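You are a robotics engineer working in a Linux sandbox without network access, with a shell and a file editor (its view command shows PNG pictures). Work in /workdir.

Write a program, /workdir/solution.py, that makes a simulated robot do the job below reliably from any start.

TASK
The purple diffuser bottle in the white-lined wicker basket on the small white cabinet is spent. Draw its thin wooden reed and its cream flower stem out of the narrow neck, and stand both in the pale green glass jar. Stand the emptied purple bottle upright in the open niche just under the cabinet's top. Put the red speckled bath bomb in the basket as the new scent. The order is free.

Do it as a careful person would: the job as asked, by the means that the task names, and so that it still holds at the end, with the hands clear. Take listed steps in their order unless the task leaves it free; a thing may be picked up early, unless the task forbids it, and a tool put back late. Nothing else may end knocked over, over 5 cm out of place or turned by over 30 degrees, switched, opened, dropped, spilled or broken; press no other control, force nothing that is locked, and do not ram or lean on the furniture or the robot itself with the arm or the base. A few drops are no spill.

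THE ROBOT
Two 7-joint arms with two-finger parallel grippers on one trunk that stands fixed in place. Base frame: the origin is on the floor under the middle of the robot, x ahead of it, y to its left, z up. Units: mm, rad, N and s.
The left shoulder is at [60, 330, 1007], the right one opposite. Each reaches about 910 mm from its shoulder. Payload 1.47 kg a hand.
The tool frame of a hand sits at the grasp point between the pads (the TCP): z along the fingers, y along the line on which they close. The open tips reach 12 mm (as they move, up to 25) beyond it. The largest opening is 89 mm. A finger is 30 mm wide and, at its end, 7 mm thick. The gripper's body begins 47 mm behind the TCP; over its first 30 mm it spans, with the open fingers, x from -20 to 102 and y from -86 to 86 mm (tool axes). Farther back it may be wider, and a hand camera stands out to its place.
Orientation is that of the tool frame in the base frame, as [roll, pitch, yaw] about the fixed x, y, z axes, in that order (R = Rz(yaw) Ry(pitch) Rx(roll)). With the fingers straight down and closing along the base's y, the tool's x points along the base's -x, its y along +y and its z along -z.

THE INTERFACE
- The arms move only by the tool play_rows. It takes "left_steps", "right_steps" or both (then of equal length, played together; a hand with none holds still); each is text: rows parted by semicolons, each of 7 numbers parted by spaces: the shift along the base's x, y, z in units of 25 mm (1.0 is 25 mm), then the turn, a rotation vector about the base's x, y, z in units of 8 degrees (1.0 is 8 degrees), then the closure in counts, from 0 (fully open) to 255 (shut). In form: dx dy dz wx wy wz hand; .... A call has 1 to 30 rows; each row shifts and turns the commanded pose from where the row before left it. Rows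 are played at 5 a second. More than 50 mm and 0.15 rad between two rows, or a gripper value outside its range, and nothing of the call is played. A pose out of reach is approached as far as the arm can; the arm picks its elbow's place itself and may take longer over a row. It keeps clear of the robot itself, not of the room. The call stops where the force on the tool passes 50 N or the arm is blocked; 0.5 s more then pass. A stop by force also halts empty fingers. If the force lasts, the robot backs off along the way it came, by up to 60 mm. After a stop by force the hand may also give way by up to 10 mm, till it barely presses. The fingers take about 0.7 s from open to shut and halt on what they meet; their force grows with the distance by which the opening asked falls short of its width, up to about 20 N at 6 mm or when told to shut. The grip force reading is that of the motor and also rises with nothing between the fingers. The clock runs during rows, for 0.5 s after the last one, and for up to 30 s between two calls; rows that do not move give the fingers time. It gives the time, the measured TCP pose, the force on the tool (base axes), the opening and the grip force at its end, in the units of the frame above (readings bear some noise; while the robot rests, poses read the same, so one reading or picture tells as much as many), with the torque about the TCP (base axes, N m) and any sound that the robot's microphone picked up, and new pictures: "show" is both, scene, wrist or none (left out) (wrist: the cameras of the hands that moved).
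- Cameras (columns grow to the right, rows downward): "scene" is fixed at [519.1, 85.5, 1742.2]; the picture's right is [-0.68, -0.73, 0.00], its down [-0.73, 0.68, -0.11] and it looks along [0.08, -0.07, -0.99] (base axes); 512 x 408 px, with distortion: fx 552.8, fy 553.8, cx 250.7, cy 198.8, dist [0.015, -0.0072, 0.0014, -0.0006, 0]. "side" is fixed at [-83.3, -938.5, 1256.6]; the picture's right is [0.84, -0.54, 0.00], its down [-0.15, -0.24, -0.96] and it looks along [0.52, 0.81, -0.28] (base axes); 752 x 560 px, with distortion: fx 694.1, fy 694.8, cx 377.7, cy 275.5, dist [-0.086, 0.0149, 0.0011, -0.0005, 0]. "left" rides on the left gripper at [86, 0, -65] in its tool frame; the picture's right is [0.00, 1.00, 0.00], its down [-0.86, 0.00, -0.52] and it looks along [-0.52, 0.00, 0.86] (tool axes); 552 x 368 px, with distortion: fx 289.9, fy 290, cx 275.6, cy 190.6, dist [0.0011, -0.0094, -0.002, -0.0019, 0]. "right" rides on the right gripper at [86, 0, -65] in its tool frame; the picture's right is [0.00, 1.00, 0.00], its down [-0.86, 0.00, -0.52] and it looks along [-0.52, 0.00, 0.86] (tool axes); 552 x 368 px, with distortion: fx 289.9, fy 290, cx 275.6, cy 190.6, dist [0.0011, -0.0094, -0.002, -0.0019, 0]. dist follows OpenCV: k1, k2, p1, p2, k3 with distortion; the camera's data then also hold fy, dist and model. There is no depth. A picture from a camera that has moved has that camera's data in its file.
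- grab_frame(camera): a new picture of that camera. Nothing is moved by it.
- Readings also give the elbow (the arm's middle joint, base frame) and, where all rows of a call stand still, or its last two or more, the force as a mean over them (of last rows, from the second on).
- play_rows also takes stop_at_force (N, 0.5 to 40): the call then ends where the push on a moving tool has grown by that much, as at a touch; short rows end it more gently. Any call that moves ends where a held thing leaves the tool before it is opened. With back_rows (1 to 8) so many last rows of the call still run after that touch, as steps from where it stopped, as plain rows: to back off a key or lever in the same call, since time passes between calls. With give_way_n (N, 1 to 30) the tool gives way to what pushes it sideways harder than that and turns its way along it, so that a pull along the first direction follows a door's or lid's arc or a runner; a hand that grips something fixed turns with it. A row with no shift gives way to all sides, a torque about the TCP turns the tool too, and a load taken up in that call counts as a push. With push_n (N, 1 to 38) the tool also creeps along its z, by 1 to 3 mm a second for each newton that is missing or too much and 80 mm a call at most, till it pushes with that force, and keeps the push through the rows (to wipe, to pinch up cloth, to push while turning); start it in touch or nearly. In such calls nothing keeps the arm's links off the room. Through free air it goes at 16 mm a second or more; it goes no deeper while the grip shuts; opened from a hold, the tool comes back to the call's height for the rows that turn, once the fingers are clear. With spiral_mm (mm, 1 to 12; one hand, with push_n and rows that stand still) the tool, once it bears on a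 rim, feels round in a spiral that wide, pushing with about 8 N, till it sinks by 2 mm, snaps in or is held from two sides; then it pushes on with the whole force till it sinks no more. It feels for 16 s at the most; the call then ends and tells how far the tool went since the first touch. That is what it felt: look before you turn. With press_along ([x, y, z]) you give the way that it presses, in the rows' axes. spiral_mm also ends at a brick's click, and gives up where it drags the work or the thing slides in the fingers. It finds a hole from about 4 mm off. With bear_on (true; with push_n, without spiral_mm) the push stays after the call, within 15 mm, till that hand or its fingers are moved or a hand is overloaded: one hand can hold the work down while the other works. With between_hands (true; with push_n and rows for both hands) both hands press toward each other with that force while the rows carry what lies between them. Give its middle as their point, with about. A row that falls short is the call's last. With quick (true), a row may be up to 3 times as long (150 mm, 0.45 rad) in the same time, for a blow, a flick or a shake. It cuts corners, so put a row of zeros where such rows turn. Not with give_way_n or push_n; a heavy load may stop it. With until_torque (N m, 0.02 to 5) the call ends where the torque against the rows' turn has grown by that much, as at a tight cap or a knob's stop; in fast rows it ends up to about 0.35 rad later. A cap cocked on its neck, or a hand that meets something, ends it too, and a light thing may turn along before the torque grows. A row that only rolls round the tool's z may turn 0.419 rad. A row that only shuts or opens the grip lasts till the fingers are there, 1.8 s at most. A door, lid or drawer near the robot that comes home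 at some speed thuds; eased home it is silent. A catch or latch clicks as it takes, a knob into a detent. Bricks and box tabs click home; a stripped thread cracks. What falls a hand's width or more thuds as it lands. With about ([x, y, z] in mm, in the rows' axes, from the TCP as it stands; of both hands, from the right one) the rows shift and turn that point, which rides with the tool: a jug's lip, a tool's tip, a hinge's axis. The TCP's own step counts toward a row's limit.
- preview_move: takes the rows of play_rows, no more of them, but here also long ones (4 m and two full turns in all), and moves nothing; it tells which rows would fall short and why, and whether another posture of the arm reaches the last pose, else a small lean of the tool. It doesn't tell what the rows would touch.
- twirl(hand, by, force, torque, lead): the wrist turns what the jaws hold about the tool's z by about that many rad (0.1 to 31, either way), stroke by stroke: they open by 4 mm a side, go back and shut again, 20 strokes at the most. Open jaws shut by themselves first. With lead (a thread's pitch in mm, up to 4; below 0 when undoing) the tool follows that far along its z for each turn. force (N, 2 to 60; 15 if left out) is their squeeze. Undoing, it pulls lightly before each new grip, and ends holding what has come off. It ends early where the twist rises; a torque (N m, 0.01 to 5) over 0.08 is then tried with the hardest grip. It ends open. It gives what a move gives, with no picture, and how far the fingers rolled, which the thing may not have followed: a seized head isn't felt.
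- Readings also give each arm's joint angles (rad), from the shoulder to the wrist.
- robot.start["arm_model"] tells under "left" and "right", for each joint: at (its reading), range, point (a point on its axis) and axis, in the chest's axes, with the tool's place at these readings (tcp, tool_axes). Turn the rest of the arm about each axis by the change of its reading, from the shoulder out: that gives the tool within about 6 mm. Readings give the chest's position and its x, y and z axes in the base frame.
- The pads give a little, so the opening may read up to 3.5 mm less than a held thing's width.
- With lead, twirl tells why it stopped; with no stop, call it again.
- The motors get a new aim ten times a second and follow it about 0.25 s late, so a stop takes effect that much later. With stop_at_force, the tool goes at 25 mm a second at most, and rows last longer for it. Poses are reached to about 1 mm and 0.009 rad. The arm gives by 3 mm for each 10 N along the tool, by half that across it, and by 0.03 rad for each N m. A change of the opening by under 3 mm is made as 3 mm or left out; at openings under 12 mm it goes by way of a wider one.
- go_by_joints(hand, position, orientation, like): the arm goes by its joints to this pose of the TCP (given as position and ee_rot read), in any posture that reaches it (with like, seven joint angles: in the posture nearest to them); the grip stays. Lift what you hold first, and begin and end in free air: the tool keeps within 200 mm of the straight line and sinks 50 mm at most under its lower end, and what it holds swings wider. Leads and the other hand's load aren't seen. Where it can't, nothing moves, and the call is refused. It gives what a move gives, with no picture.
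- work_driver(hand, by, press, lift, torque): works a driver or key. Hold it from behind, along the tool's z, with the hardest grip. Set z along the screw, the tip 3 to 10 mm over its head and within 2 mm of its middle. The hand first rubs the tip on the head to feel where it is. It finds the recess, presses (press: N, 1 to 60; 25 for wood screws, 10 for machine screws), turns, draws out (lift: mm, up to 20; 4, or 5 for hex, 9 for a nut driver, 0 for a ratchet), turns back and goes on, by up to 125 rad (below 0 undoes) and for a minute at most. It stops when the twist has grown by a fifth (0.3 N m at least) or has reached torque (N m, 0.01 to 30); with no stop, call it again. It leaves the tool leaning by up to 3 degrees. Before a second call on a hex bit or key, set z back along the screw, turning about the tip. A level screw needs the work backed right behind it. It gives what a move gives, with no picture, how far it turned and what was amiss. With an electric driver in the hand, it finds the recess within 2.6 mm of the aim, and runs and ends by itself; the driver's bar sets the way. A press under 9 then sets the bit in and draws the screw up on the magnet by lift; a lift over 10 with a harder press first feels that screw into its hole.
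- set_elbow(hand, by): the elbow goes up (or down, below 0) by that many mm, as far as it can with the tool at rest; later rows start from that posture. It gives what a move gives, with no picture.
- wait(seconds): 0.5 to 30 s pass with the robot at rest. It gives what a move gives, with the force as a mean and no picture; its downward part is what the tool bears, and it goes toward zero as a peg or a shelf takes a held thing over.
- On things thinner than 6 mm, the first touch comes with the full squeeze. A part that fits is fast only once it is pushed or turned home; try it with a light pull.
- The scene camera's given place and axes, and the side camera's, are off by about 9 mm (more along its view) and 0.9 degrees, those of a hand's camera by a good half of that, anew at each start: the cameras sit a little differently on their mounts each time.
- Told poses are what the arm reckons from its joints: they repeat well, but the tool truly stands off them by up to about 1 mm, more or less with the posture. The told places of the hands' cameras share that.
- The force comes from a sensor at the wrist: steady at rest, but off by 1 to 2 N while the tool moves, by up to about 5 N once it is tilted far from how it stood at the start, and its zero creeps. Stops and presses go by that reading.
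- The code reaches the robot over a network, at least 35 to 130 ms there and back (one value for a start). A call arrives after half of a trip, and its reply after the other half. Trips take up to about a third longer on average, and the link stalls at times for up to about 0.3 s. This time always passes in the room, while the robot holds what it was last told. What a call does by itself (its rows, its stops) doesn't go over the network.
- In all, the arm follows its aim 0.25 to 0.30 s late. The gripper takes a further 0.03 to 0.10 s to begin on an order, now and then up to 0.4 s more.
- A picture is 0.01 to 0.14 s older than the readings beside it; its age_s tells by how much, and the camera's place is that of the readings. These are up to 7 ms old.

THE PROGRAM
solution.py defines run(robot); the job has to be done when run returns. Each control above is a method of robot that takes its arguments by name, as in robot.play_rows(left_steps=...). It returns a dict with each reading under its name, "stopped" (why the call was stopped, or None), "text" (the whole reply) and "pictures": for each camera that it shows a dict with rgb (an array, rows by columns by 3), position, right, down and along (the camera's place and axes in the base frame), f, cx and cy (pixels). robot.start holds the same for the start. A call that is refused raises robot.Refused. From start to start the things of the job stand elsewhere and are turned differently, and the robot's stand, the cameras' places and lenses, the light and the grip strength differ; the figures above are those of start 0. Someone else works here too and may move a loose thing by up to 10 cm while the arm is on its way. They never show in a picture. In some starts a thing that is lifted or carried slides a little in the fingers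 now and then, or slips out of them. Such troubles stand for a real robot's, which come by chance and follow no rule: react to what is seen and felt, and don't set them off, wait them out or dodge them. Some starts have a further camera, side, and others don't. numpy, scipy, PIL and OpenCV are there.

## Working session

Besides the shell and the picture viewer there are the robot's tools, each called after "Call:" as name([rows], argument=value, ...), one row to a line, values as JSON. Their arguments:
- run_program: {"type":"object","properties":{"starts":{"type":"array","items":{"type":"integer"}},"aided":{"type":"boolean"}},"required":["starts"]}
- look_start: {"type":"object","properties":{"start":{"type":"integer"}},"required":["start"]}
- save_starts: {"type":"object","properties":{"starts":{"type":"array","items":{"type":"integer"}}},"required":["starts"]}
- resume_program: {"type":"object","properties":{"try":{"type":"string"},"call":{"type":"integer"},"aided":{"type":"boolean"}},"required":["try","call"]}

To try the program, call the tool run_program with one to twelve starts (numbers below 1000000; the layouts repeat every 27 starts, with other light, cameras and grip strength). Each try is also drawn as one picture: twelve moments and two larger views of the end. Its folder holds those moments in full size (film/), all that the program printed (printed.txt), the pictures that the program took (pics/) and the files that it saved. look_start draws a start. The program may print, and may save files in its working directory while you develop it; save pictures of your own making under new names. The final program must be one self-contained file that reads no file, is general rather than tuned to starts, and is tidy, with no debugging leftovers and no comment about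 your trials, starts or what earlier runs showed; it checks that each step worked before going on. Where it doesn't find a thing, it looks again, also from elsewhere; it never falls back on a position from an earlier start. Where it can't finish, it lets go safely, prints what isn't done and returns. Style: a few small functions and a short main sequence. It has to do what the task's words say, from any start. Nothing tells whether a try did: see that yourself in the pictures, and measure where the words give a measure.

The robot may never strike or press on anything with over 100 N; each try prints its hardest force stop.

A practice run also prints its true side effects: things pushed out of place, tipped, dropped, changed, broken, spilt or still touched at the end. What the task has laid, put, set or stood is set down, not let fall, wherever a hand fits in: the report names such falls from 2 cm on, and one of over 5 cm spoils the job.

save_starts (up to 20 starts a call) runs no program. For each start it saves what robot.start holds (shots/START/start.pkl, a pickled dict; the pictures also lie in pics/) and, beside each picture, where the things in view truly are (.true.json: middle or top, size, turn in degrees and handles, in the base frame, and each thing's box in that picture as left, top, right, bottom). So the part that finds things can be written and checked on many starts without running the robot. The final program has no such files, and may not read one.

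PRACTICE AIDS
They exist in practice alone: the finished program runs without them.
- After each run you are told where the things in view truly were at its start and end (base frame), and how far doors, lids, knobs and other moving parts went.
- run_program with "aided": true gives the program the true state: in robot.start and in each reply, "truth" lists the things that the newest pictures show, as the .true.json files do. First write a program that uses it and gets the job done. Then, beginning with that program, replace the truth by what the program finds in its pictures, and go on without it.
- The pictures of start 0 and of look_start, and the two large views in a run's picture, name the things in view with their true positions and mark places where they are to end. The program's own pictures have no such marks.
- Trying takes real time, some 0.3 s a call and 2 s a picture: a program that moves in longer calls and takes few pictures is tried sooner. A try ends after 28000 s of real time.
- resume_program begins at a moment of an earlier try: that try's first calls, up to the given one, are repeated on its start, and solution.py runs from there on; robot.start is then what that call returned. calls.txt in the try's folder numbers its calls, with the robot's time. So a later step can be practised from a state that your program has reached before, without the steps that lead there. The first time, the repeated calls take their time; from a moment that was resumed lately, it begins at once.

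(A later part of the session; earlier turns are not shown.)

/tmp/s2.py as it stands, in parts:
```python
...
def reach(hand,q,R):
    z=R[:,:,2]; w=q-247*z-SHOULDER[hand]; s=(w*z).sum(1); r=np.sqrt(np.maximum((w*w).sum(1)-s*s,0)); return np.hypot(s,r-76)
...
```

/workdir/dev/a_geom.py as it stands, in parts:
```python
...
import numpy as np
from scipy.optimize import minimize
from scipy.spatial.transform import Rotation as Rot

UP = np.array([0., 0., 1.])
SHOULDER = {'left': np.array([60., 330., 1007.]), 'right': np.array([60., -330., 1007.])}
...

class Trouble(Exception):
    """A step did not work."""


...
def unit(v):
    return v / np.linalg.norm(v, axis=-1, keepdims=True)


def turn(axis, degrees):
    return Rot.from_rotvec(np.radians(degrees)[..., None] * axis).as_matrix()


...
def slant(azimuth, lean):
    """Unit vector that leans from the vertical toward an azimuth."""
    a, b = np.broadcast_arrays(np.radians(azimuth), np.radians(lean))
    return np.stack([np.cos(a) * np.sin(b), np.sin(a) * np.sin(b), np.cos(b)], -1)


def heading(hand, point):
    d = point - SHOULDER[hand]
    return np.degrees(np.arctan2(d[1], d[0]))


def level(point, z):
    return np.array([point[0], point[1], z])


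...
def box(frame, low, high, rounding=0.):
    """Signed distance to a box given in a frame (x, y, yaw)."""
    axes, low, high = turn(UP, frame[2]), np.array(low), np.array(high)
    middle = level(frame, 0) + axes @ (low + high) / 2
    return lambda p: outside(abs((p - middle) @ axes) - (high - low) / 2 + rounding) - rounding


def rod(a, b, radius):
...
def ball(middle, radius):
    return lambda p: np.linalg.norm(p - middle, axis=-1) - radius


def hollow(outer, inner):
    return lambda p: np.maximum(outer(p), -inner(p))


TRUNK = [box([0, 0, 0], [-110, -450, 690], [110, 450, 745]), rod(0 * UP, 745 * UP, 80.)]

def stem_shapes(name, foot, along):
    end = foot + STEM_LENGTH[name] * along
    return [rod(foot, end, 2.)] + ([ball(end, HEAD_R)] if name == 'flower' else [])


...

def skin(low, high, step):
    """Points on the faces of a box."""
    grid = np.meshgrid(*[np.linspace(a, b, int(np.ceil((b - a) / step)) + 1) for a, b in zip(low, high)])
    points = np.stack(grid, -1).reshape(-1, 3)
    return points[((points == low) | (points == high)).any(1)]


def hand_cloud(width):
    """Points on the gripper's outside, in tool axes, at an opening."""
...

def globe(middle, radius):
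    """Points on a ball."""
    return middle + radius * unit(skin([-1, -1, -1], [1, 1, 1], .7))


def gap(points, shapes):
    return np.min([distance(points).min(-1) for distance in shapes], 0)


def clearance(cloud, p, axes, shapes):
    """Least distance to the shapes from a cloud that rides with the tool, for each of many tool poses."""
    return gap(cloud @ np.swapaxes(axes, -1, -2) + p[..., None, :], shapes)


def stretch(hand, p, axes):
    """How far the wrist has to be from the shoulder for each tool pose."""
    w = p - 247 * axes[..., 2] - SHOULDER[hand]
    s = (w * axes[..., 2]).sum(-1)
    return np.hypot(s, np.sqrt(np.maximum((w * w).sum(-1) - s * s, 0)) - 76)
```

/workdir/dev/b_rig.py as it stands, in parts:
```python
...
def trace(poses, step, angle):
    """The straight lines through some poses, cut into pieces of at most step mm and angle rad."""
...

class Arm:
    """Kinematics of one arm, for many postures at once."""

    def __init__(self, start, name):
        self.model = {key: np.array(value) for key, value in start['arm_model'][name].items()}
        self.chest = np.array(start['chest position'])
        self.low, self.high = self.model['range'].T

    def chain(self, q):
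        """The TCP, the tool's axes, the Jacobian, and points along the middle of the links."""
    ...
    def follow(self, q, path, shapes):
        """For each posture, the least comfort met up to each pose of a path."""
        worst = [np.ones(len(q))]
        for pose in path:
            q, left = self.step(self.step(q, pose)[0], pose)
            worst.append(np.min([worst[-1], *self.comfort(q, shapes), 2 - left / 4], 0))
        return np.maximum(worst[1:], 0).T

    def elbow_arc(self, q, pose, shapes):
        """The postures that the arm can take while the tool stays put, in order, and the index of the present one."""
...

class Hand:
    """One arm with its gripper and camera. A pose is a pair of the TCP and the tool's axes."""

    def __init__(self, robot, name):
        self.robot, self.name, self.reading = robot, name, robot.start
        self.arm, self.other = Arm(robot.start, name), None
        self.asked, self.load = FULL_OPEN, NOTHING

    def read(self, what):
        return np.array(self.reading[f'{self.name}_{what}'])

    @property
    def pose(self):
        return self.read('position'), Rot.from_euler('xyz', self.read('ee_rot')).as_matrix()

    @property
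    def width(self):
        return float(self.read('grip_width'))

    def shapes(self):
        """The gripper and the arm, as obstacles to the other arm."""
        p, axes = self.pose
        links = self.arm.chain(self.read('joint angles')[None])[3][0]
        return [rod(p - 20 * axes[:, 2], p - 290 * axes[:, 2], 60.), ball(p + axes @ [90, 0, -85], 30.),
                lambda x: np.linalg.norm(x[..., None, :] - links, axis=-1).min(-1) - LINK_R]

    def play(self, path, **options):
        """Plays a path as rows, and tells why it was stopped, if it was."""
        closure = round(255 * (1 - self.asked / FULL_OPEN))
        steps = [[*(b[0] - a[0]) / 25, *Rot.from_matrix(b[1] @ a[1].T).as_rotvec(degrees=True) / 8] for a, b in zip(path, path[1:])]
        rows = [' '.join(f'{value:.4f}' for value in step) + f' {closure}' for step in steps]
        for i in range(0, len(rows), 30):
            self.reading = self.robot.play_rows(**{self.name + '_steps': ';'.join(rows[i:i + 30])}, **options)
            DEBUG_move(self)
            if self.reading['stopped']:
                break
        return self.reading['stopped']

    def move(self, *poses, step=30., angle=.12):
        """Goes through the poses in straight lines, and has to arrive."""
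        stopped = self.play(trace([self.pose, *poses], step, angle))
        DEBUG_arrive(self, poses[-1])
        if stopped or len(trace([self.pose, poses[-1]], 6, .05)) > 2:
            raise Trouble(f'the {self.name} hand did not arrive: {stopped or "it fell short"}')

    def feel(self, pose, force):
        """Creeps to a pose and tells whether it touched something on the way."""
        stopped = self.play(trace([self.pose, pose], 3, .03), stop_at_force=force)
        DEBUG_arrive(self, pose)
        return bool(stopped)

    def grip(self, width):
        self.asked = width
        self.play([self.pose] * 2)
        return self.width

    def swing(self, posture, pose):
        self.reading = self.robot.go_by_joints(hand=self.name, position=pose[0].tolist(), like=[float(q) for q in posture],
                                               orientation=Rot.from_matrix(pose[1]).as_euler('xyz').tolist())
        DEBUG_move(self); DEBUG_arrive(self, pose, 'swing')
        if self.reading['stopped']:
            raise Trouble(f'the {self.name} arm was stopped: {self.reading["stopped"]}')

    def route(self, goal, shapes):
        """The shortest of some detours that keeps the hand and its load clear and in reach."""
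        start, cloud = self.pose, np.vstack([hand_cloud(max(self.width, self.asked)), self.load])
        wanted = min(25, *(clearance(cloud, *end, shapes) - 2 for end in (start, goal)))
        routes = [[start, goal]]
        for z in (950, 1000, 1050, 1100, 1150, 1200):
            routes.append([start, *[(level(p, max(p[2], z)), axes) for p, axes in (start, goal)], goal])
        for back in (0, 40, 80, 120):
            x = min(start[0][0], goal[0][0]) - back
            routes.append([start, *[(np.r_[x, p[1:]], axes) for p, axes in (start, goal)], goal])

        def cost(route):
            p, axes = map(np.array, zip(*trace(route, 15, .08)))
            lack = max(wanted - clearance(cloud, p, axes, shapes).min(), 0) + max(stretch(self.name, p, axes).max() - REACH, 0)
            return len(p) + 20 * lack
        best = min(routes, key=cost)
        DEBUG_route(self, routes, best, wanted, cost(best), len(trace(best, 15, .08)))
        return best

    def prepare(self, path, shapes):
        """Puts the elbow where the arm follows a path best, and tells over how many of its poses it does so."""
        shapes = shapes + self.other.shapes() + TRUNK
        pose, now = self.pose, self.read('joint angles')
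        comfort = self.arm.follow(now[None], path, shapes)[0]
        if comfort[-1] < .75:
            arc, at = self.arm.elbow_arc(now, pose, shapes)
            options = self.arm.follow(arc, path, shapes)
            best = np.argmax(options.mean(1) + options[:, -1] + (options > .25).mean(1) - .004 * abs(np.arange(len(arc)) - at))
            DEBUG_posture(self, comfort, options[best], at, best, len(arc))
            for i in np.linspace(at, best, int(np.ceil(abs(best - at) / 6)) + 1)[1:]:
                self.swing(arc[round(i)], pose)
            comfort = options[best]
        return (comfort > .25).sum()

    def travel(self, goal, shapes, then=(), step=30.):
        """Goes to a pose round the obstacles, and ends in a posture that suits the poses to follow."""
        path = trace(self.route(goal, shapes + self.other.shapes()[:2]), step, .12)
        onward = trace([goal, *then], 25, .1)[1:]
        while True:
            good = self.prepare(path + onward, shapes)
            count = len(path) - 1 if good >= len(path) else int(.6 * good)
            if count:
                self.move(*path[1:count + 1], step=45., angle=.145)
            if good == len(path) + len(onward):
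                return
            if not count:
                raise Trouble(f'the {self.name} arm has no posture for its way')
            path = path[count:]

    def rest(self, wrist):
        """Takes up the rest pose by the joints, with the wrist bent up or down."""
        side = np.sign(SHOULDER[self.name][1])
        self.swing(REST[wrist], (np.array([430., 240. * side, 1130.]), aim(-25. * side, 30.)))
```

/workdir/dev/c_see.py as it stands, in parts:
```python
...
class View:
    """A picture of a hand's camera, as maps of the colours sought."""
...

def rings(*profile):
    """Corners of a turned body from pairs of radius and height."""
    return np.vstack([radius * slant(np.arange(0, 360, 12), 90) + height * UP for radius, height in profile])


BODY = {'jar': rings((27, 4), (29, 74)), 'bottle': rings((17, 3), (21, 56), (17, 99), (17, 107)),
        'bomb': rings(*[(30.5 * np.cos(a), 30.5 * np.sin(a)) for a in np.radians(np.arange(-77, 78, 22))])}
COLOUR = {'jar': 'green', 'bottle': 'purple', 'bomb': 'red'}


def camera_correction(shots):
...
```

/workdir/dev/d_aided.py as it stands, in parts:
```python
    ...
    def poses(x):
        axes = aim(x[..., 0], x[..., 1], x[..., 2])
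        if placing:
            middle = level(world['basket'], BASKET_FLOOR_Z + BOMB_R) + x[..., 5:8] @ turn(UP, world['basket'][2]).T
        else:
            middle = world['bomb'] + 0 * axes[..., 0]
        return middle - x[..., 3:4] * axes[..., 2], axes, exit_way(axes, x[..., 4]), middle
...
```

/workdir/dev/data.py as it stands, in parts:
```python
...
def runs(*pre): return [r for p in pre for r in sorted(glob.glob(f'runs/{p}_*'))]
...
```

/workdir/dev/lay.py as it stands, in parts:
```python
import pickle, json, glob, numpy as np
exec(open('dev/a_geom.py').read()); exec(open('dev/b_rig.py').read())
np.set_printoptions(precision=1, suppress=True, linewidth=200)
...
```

```bash
cd /workdir; cat dev/s8.py; echo ----; cat dev/s7.py; echo ----; cat dev/s3.py; echo ---; cat dev/s5.py; grep -n "def unfold" -A12 dev/old_b_rig.py
```

```text
exec(open('dev/pe.py').read())
R=[]
for s in range(27):
    st=start_of(s); row=[]
    for h in ('left','right'):
        pose=(np.array(st[h+'_position']),Rot.from_euler('xyz',st[h+'_ee_rot']).as_matrix())
        x,sc=camera_correction(h,[(st['pictures'][h],pose)]); row+=[*x,sc*10]
    R.append(row)
R=np.array(R); print(R[[0,1,2,4,5,15,23]]); print('mean',R.mean(0),'sd',R.std(0),'min',R.min(0),'max',R.max(0))
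ims=[]
for r in runs('008'):
    L=load(r)
    for h in ('left','right'):
        ls=[l for l in L if l['cam']==h and l['read'][h+'_grip_width']>88.5]
        print(r,h,[np.r_[camera_correction(h,[(l['pic'],pose_of(l))])] for l in ls[:1]+ls[4:5]],[colour_cast(l['pic']['rgb'].astype(np.float32)).round(2).tolist() for l in L if l['cam']==h][::6])
        if len(ims)<2:
            l=ls[0]; x,_=camera_correction(h,[(l['pic'],pose_of(l))]); v=View(l['pic'],x); im=img(v,3); p,ax=pose_of(l); y=44.4
            E=np.array([[[15, y + 7, -1], [15, y + 7, 12]], [[15, y + 7, 12], [15, y , 12]],[[15, y, 12], [-15, y, 12]], [[-15, y, 12], [-15, y, -16]]]); E=np.vstack([E,E*[1,-1,1]])
            draw(im,v,p+np.linspace(E[:,0],E[:,1],7)@ax.T,k=3); ims.append(im[680:1104])
cv2.imwrite('v/m.jpg',np.vstack(ims))
----
exec(open('dev/data.py').read())
import cv2
def maps(rgb):
    im=cv2.GaussianBlur(rgb.astype(np.float32),(0,0),.8)
    px=im[::4,::4].reshape(-1,3); px=px[px.max(1)<245]; px=px[px.mean(1)>np.percentile(px.mean(1),50)]
    ratio=px/px.mean(1,keepdims=True); cast=np.median(ratio,0)
    for _ in range(3): cast=np.median(ratio[np.linalg.norm(ratio-cast,axis=1)<.05],0)
    bal=np.minimum(im/cast,255/cast.max())
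    r,g,b=np.moveaxis(bal/(bal.mean(2,keepdims=True)+25),2,0)
    return cast,r,g,b
ims=[]
for r_,cam,tag in (('runs/007_start23','right','flower survey'),('runs/007_start15','right','flower survey'),('runs/008_start1','right','flower survey'),('runs/008_start2','left','flower survey')):
    l=[l for l in load(r_) if l['tag']==tag and l['cam']==cam][0]; cast,r,g,b=maps(l['pic']['rgb']); print(cast)
    sl=np.s_[10:330,120:440]
    ims.append(l['pic']['rgb'][sl][:,:,::-1])
    for m,sc in ((r-np.maximum(g,b*.9),.3),(np.minimum(b-g,3*(r-g)+.05),.25),(np.minimum(g-r+.02,g-b),.1),((g+b)/2-r,.15),(np.minimum(r,g)-b,.15)):
        ims.append(cv2.cvtColor(np.clip(m[sl]/sc*255,0,255).astype(np.uint8),cv2.COLOR_GRAY2BGR))
montage(ims,6,'v/m.jpg',(320,320))
----
exec(open('dev/lay.py').read())
st=start_of(0); A={h:Arm(st,h) for h in ('left','right')}
def swivel(a,q,hand):
    _,_,P,L=a.chain(q); S=SHOULDER[hand]; u=unit(P[:,5]-S); e=P[:,3]-S
    up=unit(UP-u*u[:,2:3]); side=np.cross(up,u)*(1 if hand=='left' else -1)
    return np.degrees(np.arctan2((e*side).sum(1),(e*up).sum(1)))
def sv(a,q):
    p,axes,P,L=a.chain(q); J=np.concatenate([np.cross(L,p[:,None]-P)/300,L],2); return np.linalg.svd(J,compute_uv=False)[:,-1]
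if __name__=='__main__':
  print('sv', sv(A['left'],np.array([[.7,.1,-.1,2.2,-.1,-.1,.1],[.5,.5,0,1.7,-.1,0,.1],[.4,.1,-.1,2,.6,.1,-.6],[.7,-.2,-.4,2.5,.1,-.3,-.2],[-.8,1.3,1.7,2.2,1,-1.1,-1.9],[.2,1.2,.1,.7,.4,.8,-.9]])).round(3).tolist())
  rng=np.random.default_rng(0)
  for s in (15,4,2):
    w=world_of(s); sh=obstacles(w,'bottle','reed','flower')+TRUNK+[box(w['cabinet'],[-240,440,500],[300,1000,1400])]
    b=w['bottle']; print(s)
    from itertools import product
    def view(t,yaw,pitch,d,z): 
        ax=aim(yaw,pitch); return level(t-d*slant(yaw,90),z)-ax@[86,0,-65],ax
    n=level(w['cabinet'],593)
    P=[('left','over',view(b+[0,-50,0],-20,25,280,1190)),('left','preflow',(b+[-105,20,166],aim(-20,35))),('left','flow',(b+[-36,0,166],aim(-20,35))),('left','lift',(b+[-36,0,300],aim(-20,35))),
       ('left','hover',(w['jar']+[-28,15,285],aim(-35,35))),*[('left',f'lean{az}',(w['jar']+[-28,15,150]+60*slant(az,90),turn(slant(az+90,90),28)@aim(-35,35))) for az in (0,90,180,270)],
       ('left','lip',(b+[0,0,105],aim(-20,35))),('left','station',(np.array([500,0,1125.]),aim(-45,35))),
       ('right','over',view(b+[0,-50,0],45,22,310,1190)),('right','jarview',view(w['jar'],62,15,290,1110)),('right','station',(np.array([500,0,1053.]),aim(45,22))),
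       ('right','top',(level(n+[-150,-10,0],950),aim(15,22))),('right','mid',(level(n+[-150,-10,0],780),aim(15,22))),('right','out',(n+[-150,-10,20],aim(15,22))),('right','in',(n+[-45,-10,0],aim(15,22))),
       ('right','bomb',(w['bomb']+[-3,-2,5],aim(30,60))),('right','put',(level(w['basket'],822)+[0,-45,0],aim(25,{15:80,4:62,2:38}[s])))]
    for hand,name,pose in P:
        a=A[hand]; q=rng.uniform([-2.5,.2,-1,1,-2.8,.2,-2.6],[1.5,1.9,2.8,2.8,2.8,1.5,2.6],(500,7))
        for _ in range(25): q,left=a.step(q,pose)
        q=q[(left<.5)&(q[:,1]>0)&(q[:,5]>0)]
        f=swivel(a,q,hand); m=np.minimum(q-a.low,a.high-q).min(1); room=np.min([g(a.links(q)).min(1) for g in sh],0)-LINK_R; v=sv(a,q)
        row=''
        for c in range(0,121,20):
            k=np.where(abs(f-c)<10)[0]
            if not len(k): row+='   --------------   '; continue
            i=k[np.argmin(abs(f[k]-c))]
            bad='m' if m[i]<.25 else 'r' if room[i]<30 else 'v' if v[i]<.1 else ' '
            row+=f' {bad}{q[i,1]:.1f} {q[i,4]:4.1f} {q[i,5]:.1f} {q[i,6]:4.1f} |'
        print(hand[0],f'{name:8s}',row)
---
exec(open('dev/lay.py').read())
st=start_of(0); a=Arm(st,'left')
up=np.array([-1.4,.9,2.35,2.35,1.6,-.9,-1.9]); down=np.array([-1.8,1.1,2.25,2.55,-1.5,.65,.9])
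for q in (up,down):
    p,ax=a.chain(q[None])[:2]; print(p.round(),Rot.from_matrix(ax[0]@aim(0,0).T).as_euler('ZYX',degrees=True))
Q0=np.array([start_of(s)[h+'_joint angles'] for s in range(27) for h in ('left','right')])
cl=hand_cloud(89)[::7]
def show(vias):
    for u,v in zip(vias,vias[1:]):
        path=np.linspace(u+0*v,v+0*u,9).reshape(9,-1,7); P=np.array([a.chain(q)[0] for q in path]); 
        pts=np.concatenate([(cl@np.swapaxes(a.chain(q)[1],1,2)+a.chain(q)[0][:,None]).reshape(-1,3) for q in path])
        line=np.linspace(P[0],P[-1],9); print('  dev',np.linalg.norm(P-line,axis=-1).max().round(),'sink',(np.minimum(P[0,:,2],P[-1,:,2])-P[:,:,2].min(0)).max().round(),'cloud min',pts.min(0).round(),'max',pts.max(0).round(),'end',P[-1,0].round())

print('----')
for V in ([[.2,0,0,1.5,0,1.9,-2.4],[-1.4,0,1.6,1.5,0,1.9,-2.4],[-1.6,.6,2.2,1.7,-.5,1.9,-2.4],[-1.8,.9,2.3,2.2,-.9,1.4,.5]],
          [[.2,0,0,1.5,0,1.8,-2.4],[-1.6,.1,1.8,1.5,0,1.8,-1.4],[-1.7,.8,2.3,2.,-.7,1.7,.3]],
          [[.3,-.1,-.2,1.5,0,1.8,-2.4],[-1.6,.2,1.8,1.6,-.2,1.8,-1.2],[-1.8,.8,2.2,2.1,-.8,1.5,.5]],
          [[.2,-.1,0,1.5,0,1.8,-2.4],[-1.7,.3,1.9,1.7,-.3,1.8,-.5]]):
    print(V); show([Q0,*np.array(V),down])
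200:    def unfold(self, y):
201-        """From the start pose, turns the camera to the front and takes up the rest pose."""
202-        p, axes = np.array([370., y, 1170.]), self.pose[1]
203-        way = -np.sign(self.read('joint angles')[6] * self.arm.chain(self.read('joint angles')[None])[3][0, 6, 2])
204-        self.move((p, axes))
205-        self.move(*[(p, turn(UP, way * a) @ axes) for a in (90., 180.)], angle=.14)
```

```bash
cd /workdir
python3 - <<'EOF'
s=open('dev/a_geom.py').read()
s=s.replace("from scipy.optimize import minimize\n","from scipy.spatial import cKDTree\n")
i=s.index("UP = np.array"); j=s.index("class Trouble")
s=s[:i]+'''UP, UPRIGHT = np.array([0., 0., 1.]), np.eye(3)

# The robot. Postures are joint angles, and serve for both arms.
SHOULDER = {'left': np.array([60., 330., 1007.]), 'right': np.array([60., -330., 1007.])}
FULL_OPEN, REACH, LINK_R = 88.8, 641., 58.
UNFOLDING = np.array([[.2, 0, 0, 1.5, 0, 1.8, -2.4], [-1.6, .1, 1.8, 1.5, 0, 1.8, -1.4], [-1.7, .8, 2.3, 2, -.7, 1.7, .3]])
WRIST_UP, WRIST_DOWN = np.array([[-1.4, .9, 2.35, 2.35, 1.6, -.9, -1.9], [-1.8, 1.1, 2.25, 2.55, -1.5, .65, .9]])

# Sizes of the furniture and of the things, in mm. A thing's pose is the middle of its foot (of the bomb: its middle)
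# and its axes, with z along it.
TOP_Z, NICHE_Z, CEILING_Z, BASKET_FLOOR_Z, RIM_Z, JAR_RIM_Z = 782., 560., 766., 787., 870., 857.
BOMB_R, HEAD_R, HEAD_MIDDLE = 29., 34., np.array([0., -5., 158.])
STEM_LENGTH = {'reed': 231., 'flower': 158.}
HELD_WIDTH = {'reed': (1.5, 6), 'flower': (4, 14), 'bottle': (22, 48), 'bomb': (52, 63)}
GOAL = {'flower': 'jar', 'reed': 'jar', 'bottle': 'niche', 'bomb': 'basket'}


'''+s[j:]
s=s.replace('''def heading(hand, point):
    d = point - SHOULDER[hand]
    return np.degrees(np.arctan2(d[1], d[0]))
''','''def bearing(v):
    return np.degrees(np.arctan2(v[1], v[0]))


def tilt_to(along):
    """The least turn that takes the vertical to a direction."""
    return Rot.align_vectors([along], [UP])[0].as_matrix()


def riding(points, p, axes):
    """Where points that ride with a pose are, for one pose or many."""
    return points @ np.swapaxes(axes, -1, -2) + p[..., None, :]
''')
i=s.index("def stem_shapes"); j=s.index("def skin")
s=s[:i]+'''def thing_shapes(name, p, axes):
    if name == 'bomb':
        return [ball(p, BOMB_R + 1)]
    length, radius = {'tin': (28, 43), 'jar': (75, 30), 'bottle': (108, 22), 'reed': (231, 2), 'flower': (158, 2)}[name]
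    head = [ball(p + axes @ HEAD_MIDDLE, HEAD_R)] if name == 'flower' else []
    return [rod(p, p + length * axes[:, 2], radius)] + head


def obstacles(world, *skip):
    """Signed distance functions of the room and of everything found in it, apart from the things named."""
    if world.basket is None:
        return TRUNK
    cabinet, basket = world.cabinet, world.basket
    shapes = {
        'room': [box(cabinet, [105, -2000, 0], [500, 2000, 2500]), box(cabinet, [-230, 470, 500], [200, 1000, 1350]),
                 box(cabinet, [-340, -900, 620], [200, -290, 810], 60), box(cabinet, [-60, -800, 800], [105, -340, 1030])],
        'cabinet': [hollow(box(cabinet, [-105, -194, 0], [105, 194, TOP_Z]),
                           box(cabinet, [-200, -175, NICHE_Z], [98, 175, CEILING_Z])),
                    box(cabinet, [-120, -185, 0], [-100, 185, NICHE_Z])],
        'basket': [hollow(box(basket, [-86, -101, TOP_Z], [86, 101, RIM_Z]),
                          box(basket, [-77, -92, BASKET_FLOOR_Z], [77, 92, 1000]))],
        **{name: thing_shapes(name, *pose) for name, pose in world.poses.items() if world.places[name]}}
    return [distance for name, parts in shapes.items() if name not in skip for distance in parts]


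'''+s[j:]
s=s.replace('''def globe(middle, radius):
    """Points on a ball."""
    return middle + radius * unit(skin([-1, -1, -1], [1, 1, 1], .7))
''','''def rings(*profile):
    """Points on a turned body, from pairs of radius and height."""
    return np.vstack([radius * slant(np.arange(0, 360, 12), 90) + height * UP for radius, height in profile])


BODY = {'jar': rings((27, 4), (29, 74)), 'bottle': rings((17, 3), (21, 56), (17, 99), (17, 107)),
        'bomb': rings(*[(30.5 * np.cos(a), 30.5 * np.sin(a)) for a in np.radians(np.arange(-77, 78, 22))]),
        'reed': np.linspace(0 * UP, 231 * UP, 24),
        'flower': np.vstack([np.linspace(0 * UP, 124 * UP, 13), HEAD_MIDDLE + HEAD_R * slant(0, np.arange(0, 360, 20))])}
''')
s=s.replace("    return gap(cloud @ np.swapaxes(axes, -1, -2) + p[..., None, :], shapes)","    return gap(riding(cloud, p, axes), shapes)")
open('dev/a_geom.py','w').write(s)

s=open('dev/b_rig.py').read()
i=s.index("class Hand:")
s=s[:i]+'''class Hand:
    """One arm with its gripper and camera. A pose is a pair of the TCP and the tool's axes."""

    def __init__(self, robot, name):
        self.robot, self.name, self.reading = robot, name, robot.start
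        self.arm, self.other = Arm(robot.start, name), None
        self.asked, self.correction = FULL_OPEN, np.zeros(3)
        self.thing, self.hold = None, None

    def read(self, what):
        return np.array(self.reading[f'{self.name}_{what}'])

    @property
    def pose(self):
        return self.read('position'), Rot.from_euler('xyz', self.read('ee_rot')).as_matrix()

    @property
    def width(self):
        return float(self.read('grip_width'))

    def heading(self, point):
        return bearing(point - SHOULDER[self.name])

    def cloud(self):
        """Points on the gripper and on what it holds, in tool axes."""
        load = [riding(BODY[self.thing], *self.hold)] if self.thing else []
        return np.vstack([hand_cloud(max(self.width, self.asked)), *load])

    def shapes(self):
        """The gripper, its camera and the arm, as obstacles to the other arm."""
        p, axes = self.pose
        links = self.arm.chain(self.read('joint angles')[None])[3][0]
        return [rod(p - 20 * axes[:, 2], p - 290 * axes[:, 2], 60.), ball(p + axes @ [90, 0, -85], 30.),
                lambda x: np.linalg.norm(x[..., None, :] - links, axis=-1).min(-1) - LINK_R]

    def picture(self):
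        """A picture from the hand's camera. An overexposed one is taken anew, twice at most."""
        pictures = []
        while len(pictures) < 3 and all((picture['rgb'].min(2) > 240).mean() > .1 for picture in pictures):
            pictures.append(self.robot.grab_frame(camera=self.name)['pictures'][self.name])
        return min(pictures, key=lambda picture: picture['rgb'].mean())

    def look(self):
        return View(self.picture(), self.correction)

    def play(self, path, **options):
        """Plays a path as rows, and tells why it was stopped, if it was."""
        closure = round(255 * (1 - self.asked / FULL_OPEN))
        steps = [[*(b[0] - a[0]) / 25, *Rot.from_matrix(b[1] @ a[1].T).as_rotvec(degrees=True) / 8]
                 for a, b in zip(path, path[1:])]
        rows = [' '.join(f'{value:.4f}' for value in step) + f' {closure}' for step in steps]
        for i in range(0, len(rows), 30):
            self.reading = self.robot.play_rows(**{self.name + '_steps': ';'.join(rows[i:i + 30])}, **options)
            if self.reading['stopped']:
                break
        self.check_hold()
        return self.reading['stopped']

    def move(self, *poses, step=30., angle=.12):
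        """Goes through the poses in straight lines, and has to arrive."""
        stopped = self.play(trace([self.pose, *poses], step, angle))
        if stopped or not near(self.pose, poses[-1], 6, .05):
            raise Trouble(f'the {self.name} hand did not arrive: {stopped or "it fell short"}')

    def feel(self, *poses, force=5.):
        """Creeps through the poses and tells whether it touched something on the way."""
        return bool(self.play(trace([self.pose, *poses], 4, .04), stop_at_force=force))

    def swing(self, posture, pose=None):
        """Goes by the joints to a posture, or to the one nearest to it that has the tool at a pose."""
        p, axes = pose or [part[0] for part in self.arm.chain(posture[None])[:2]]
        self.reading = self.robot.go_by_joints(hand=self.name, position=p.tolist(), like=posture.tolist(),
                                               orientation=Rot.from_matrix(axes).as_euler('xyz').tolist())
        self.check_hold()
        if self.reading['stopped']:
            raise Trouble(f'the {self.name} arm was stopped: {self.reading["stopped"]}')

    def route(self, goal, shapes):
        """The shortest of some detours that keeps the hand and its load clear and in reach."""
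        start, cloud = self.pose, self.cloud()
        wanted = min(25, *(clearance(cloud, *end, shapes) - 2 for end in (start, goal)))
        routes = [[start, goal]]
        for z in (950, 1000, 1050, 1100, 1150, 1200):
            routes.append([start, *[(level(p, max(p[2], z)), axes) for p, axes in (start, goal)], goal])
        for back in (0, 40, 80, 120):
            x = min(start[0][0], goal[0][0]) - back
            routes.append([start, *[(np.r_[x, p[1:]], axes) for p, axes in (start, goal)], goal])

        def cost(route):
            p, axes = map(np.array, zip(*trace(route, 15, .08)))
            lack = max(wanted - clearance(cloud, p, axes, shapes).min(), 0)
            return len(p) + 20 * (lack + max(stretch(self.name, p, axes).max() - REACH, 0))
        return min(routes, key=cost)

    def prepare(self, path, shapes):
        """Puts the elbow where the arm follows a path best, and tells over how many of its poses it does so."""
        shapes = shapes + self.other.shapes() + TRUNK
        pose, now = self.pose, self.read('joint angles')
        comfort = self.arm.follow(now[None], path, shapes)[0]
        if comfort[-1] < .75:
            arc, at = self.arm.elbow_arc(now, pose, shapes)
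            options = self.arm.follow(arc, path, shapes)
            best = np.argmax(options.mean(1) + options[:, -1] + (options > .25).mean(1) - .004 * abs(np.arange(len(arc)) - at))
            for i in np.linspace(at, best, int(np.ceil(abs(best - at) / 5)) + 1)[1:]:
                self.swing(arc[round(i)], pose)
            comfort = options[best]
        return (comfort > .25).sum()

    def travel(self, goal, shapes, then=(), step=30.):
        """Goes to a pose round the obstacles, and ends in a posture that suits the poses to follow."""
        path = trace(self.route(goal, shapes + self.other.shapes()[:2]), step, .12)
        onward = trace([goal, *then], 25, .1)[1:]
        while True:
            good = self.prepare(path + onward, shapes)
            count = len(path) - 1 if good >= len(path) else int(.6 * good)
            if count:
                self.move(*path[1:count + 1], step=45., angle=.145)
            if good == len(path) + len(onward):
                return
            if not count:
                raise Trouble(f'the {self.name} arm has no posture for its way')
            path = path[count:]

    def rest(self, posture, shapes):
        """Takes up WRIST_UP or WRIST_DOWN, high above the things."""
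        present = WRIST_DOWN if self.read('joint angles')[4] < 0 else WRIST_UP
        self.travel([part[0] for part in self.arm.chain(present[None])[:2]], shapes)
        for q in [present] + ([] if posture is present else [(present + posture) / 2, posture]):
            self.swing(q)

    def grip(self, width):
        self.asked = width
        self.play([self.pose] * 2)

    def take(self, name, pose):
        """Shuts the fingers on a thing that is at a pose."""
        self.grip(0)
        p, axes = self.pose
        self.thing, self.hold = name, (axes.T @ (pose[0] - p), axes.T @ pose[1])
        self.check_hold()

    def check_hold(self):
        if self.thing and not HELD_WIDTH[self.thing][0] < self.width < HELD_WIDTH[self.thing][1]:
            lost, self.thing = self.thing, None
            raise Trouble(f'the {lost} is not in the {self.name} hand')

    def let_go(self, width):
        self.thing = None
        self.grip(width)

    def held(self):
        """The pose of the held thing."""
        p, axes = self.pose
        return p + axes @ self.hold[0], axes @ self.hold[1]

    def carrying(self, place, axes):
        """The pose with these axes that has the held thing at a place."""
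        return place - axes @ self.hold[0], axes

    def upright(self, yaw):
        """The axes with which the held thing stands upright and the fingers head along yaw."""
        axes = tilt_to(self.held()[1][:, 2]).T @ self.pose[1]
        return turn(UP, yaw - bearing(axes[:, 2])) @ axes
'''
s=s.replace('''class Arm:''','''def near(a, b, distance, angle):
    return len(trace([a, b], distance, angle)) == 2


class Arm:''')
open('dev/b_rig.py','w').write(s)
EOF
cat dev/c_see.py | sed -n 60,175p
```

```text
    def erase(self, start, end):
        """Takes a known stem out of the map of stems."""
        cv2.line(self.straw, *(tuple(map(int, pixel)) for pixel in self.project(np.array([start, end]))), 0, 9)

    def inside(self, pixels):
        return ((pixels > 2) & (pixels < np.array(self.light.shape[::-1]) - 3)).all(-1)

    def outline(self, image, corners):
        """How well convex bodies, given by their corners, fit a colour: 1 when it fills them and ends at their edge."""
        pixels, ways = self.project(corners), slant(np.arange(0, 360, 10), 90)[:, :2]
        edge = np.take_along_axis(pixels, (pixels @ ways.T).argmax(1)[..., None], 1)
        middle = edge.mean(1, keepdims=True)
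        step = sum(self.sample(image, edge - d * ways) - self.sample(image, edge + d * ways) for d in (1, 2.5, 4)) / 3
        filling = sum(self.sample(image, middle + t * (edge - middle)) for t in (.4, .75)) / 2
        return ((.6 * step + .4 * filling) * self.inside(edge)).mean(1)

    def across(self, image, starts, ends, side, count=12):
        """An image's values left of, on and right of lines, and whether those lie in the picture. The side is in pixels."""
        a, b = self.project(starts), self.project(ends)
        normal = unit(b - a + 1e-6)[..., None, ::-1] * [side, -side]
        pixels = np.linspace(a, b, 2 * count + 1, axis=-2)[..., 1::2, :]
        values = [self.sample(image, (pixels + k * normal).reshape(len(a), -1, 2)) for k in (1, 0, -1)]
        return (*values, self.inside(pixels).reshape(len(a), -1))


def rings(*profile):
    """Corners of a turned body from pairs of radius and height."""
    return np.vstack([radius * slant(np.arange(0, 360, 12), 90) + height * UP for radius, height in profile])


BODY = {'jar': rings((27, 4), (29, 74)), 'bottle': rings((17, 3), (21, 56), (17, 99), (17, 107)),
        'bomb': rings(*[(30.5 * np.cos(a), 30.5 * np.sin(a)) for a in np.radians(np.arange(-77, 78, 22))])}
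COLOUR = {'jar': 'green', 'bottle': 'purple', 'bomb': 'red'}


def camera_correction(shots):
    """How far a hand's camera sits off its told place, in its own axes, from the open fingers in (picture, pose) pairs."""
    views, y = [(View(picture, np.zeros(3)), pose) for picture, pose in shots], FULL_OPEN / 2
    edges = np.array([[[15, y + 7, 1], [15, y + 7, 9]], [[15, y + 6, 12], [15, y + 1, 12]],
                      [[11, y, 12], [-11, y, 12]], [[-15, y, 8], [-15, y, -16]]])
    edges = np.vstack([edges, edges[:, ::-1] * [1, -1, 1]])

    def score(x):
        steps = []
        for view, (p, axes) in views:
            seen = p + edges @ axes.T - (x @ view.axes.T)[:, None, None]
            for side in (1, 2, 4, 8):
                finger, _, beside, _ = view.across(view.light, seen[:, :, 0], seen[:, :, 1], side, 6)
                steps.append(np.tanh((beside - finger) / .6).mean(1))
        return np.mean(steps, 0)
    return search(score, [-14, -14, -24], [14, 14, 24], 5000, 9)[0]


def find_body(name, views, near, within):
    """Where an upright body stands, within some distances of a place, and how well it fits there."""
    def score(x):
        return np.mean([view.outline(getattr(view, COLOUR[name]), BODY[name] + x[:, None]) for view in views], 0)
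    return search(score, near - within, near + within, 2500 if max(within) > 30 else 300, 7)


def placed(points, x):
    """Points of a frame, for each of many frames (x, y, yaw)."""
    return points @ turn(UP, x[:, 2]).swapaxes(1, 2) + (x * [1, 1, 0])[:, None]


def edge_fit(view, image, edges, x, scale, sides=(1.5, 3, 6)):
    """For each of many frames, how well an image is higher on the left of the frame's edges than on their right."""
    starts, ends, fits = placed(edges[:, 0], x), placed(edges[:, 1], x), []
    for side in sides:
        left, _, right, seen = view.across(image, starts, ends, side)
        fits.append((np.tanh((left - right) / scale) * seen).mean(1))
    return np.mean(fits, 0)


def find_cabinet(views, bottle):
    edges = np.array([[[102, -180, 782], [102, -20, 782]], [[-100, -194, 779], [100, -194, 779]], [[-105, 170, 782], [-105, -170, 782]],
                      [[-105, 187, 760], [-105, 187, 570]], [[-103, -150, 560], [-103, 120, 560]], [[-97, 120, 560], [-97, -150, 560]]])
    edges[4:] = edges[4:, ::-1][:, ::-1]
    return search(lambda x: np.mean([edge_fit(view, view.light, edges, x, .15) for view in views], 0),
                  [bottle[0] - 130, bottle[1] - 190, -15], [bottle[0] + 70, bottle[1] + 120, 15], 4000, 8)


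def find_basket(views, near, within):
    def walls(half_x, half_y, z):
        corners = np.array([[half_x, -half_y, z], [half_x, half_y, z], [-half_x, half_y, z], [-half_x, -half_y, z]])
        following = np.roll(corners, -1, 0)
        return np.stack([.88 * corners + .12 * following, .12 * corners + .88 * following], 1)

    def score(x):
        total = 0
        for view in views:
            eye = (view.place - level(near, 0)) @ turn(UP, near[2])
            facing = np.array([eye[0] > 110, eye[1] > 125, eye[0] < -110, eye[1] < -125])
            rim = np.where(facing[:, None, None], walls(80, 95, 869)[:, ::-1], walls(87, 102, 869))
            total = total + edge_fit(view, view.light, rim, x, .1)
            if facing.any():
                wicker = np.vstack([walls(83, 98, 829)[facing, ::-1], walls(77, 91, 784)[facing]])
                total = total + edge_fit(view, view.yellow, wicker, x, .12) * facing.sum() / 3
        return total / len(views)
    return search(score, near - within, near + within, 3000 if max(within) > 30 else 400, 8)


def find_tin(views, basket):
    """The middle and the axis of the tin that stands on edge in the basket, from the rings of dots on its lid."""
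    circle = slant(90, np.arange(0, 360, 15))
    weights = {3: -1, 16: .7, 24: -.7, 35: .8, 39: .8, 48: -.6}

    def score(x):
        return sum(weight * view.sample(view.cyan, view.project(placed(radius * circle + [-14, 0, 829], x))).mean(1)
                   * ((slant(x[:, 2], 90) @ unit(level(basket, 829) - view.place)) > .25)
                   for radius, weight in weights.items() for view in views)
    x, fit = search(score, [basket[0] - 55, basket[1] - 70, -30], [basket[0] + 55, basket[1] + 70, 130], 8000, 8)
    return (level(x, 829), slant(x[2], 90)), fit


def line_fit(view, image, starts, ends):
```

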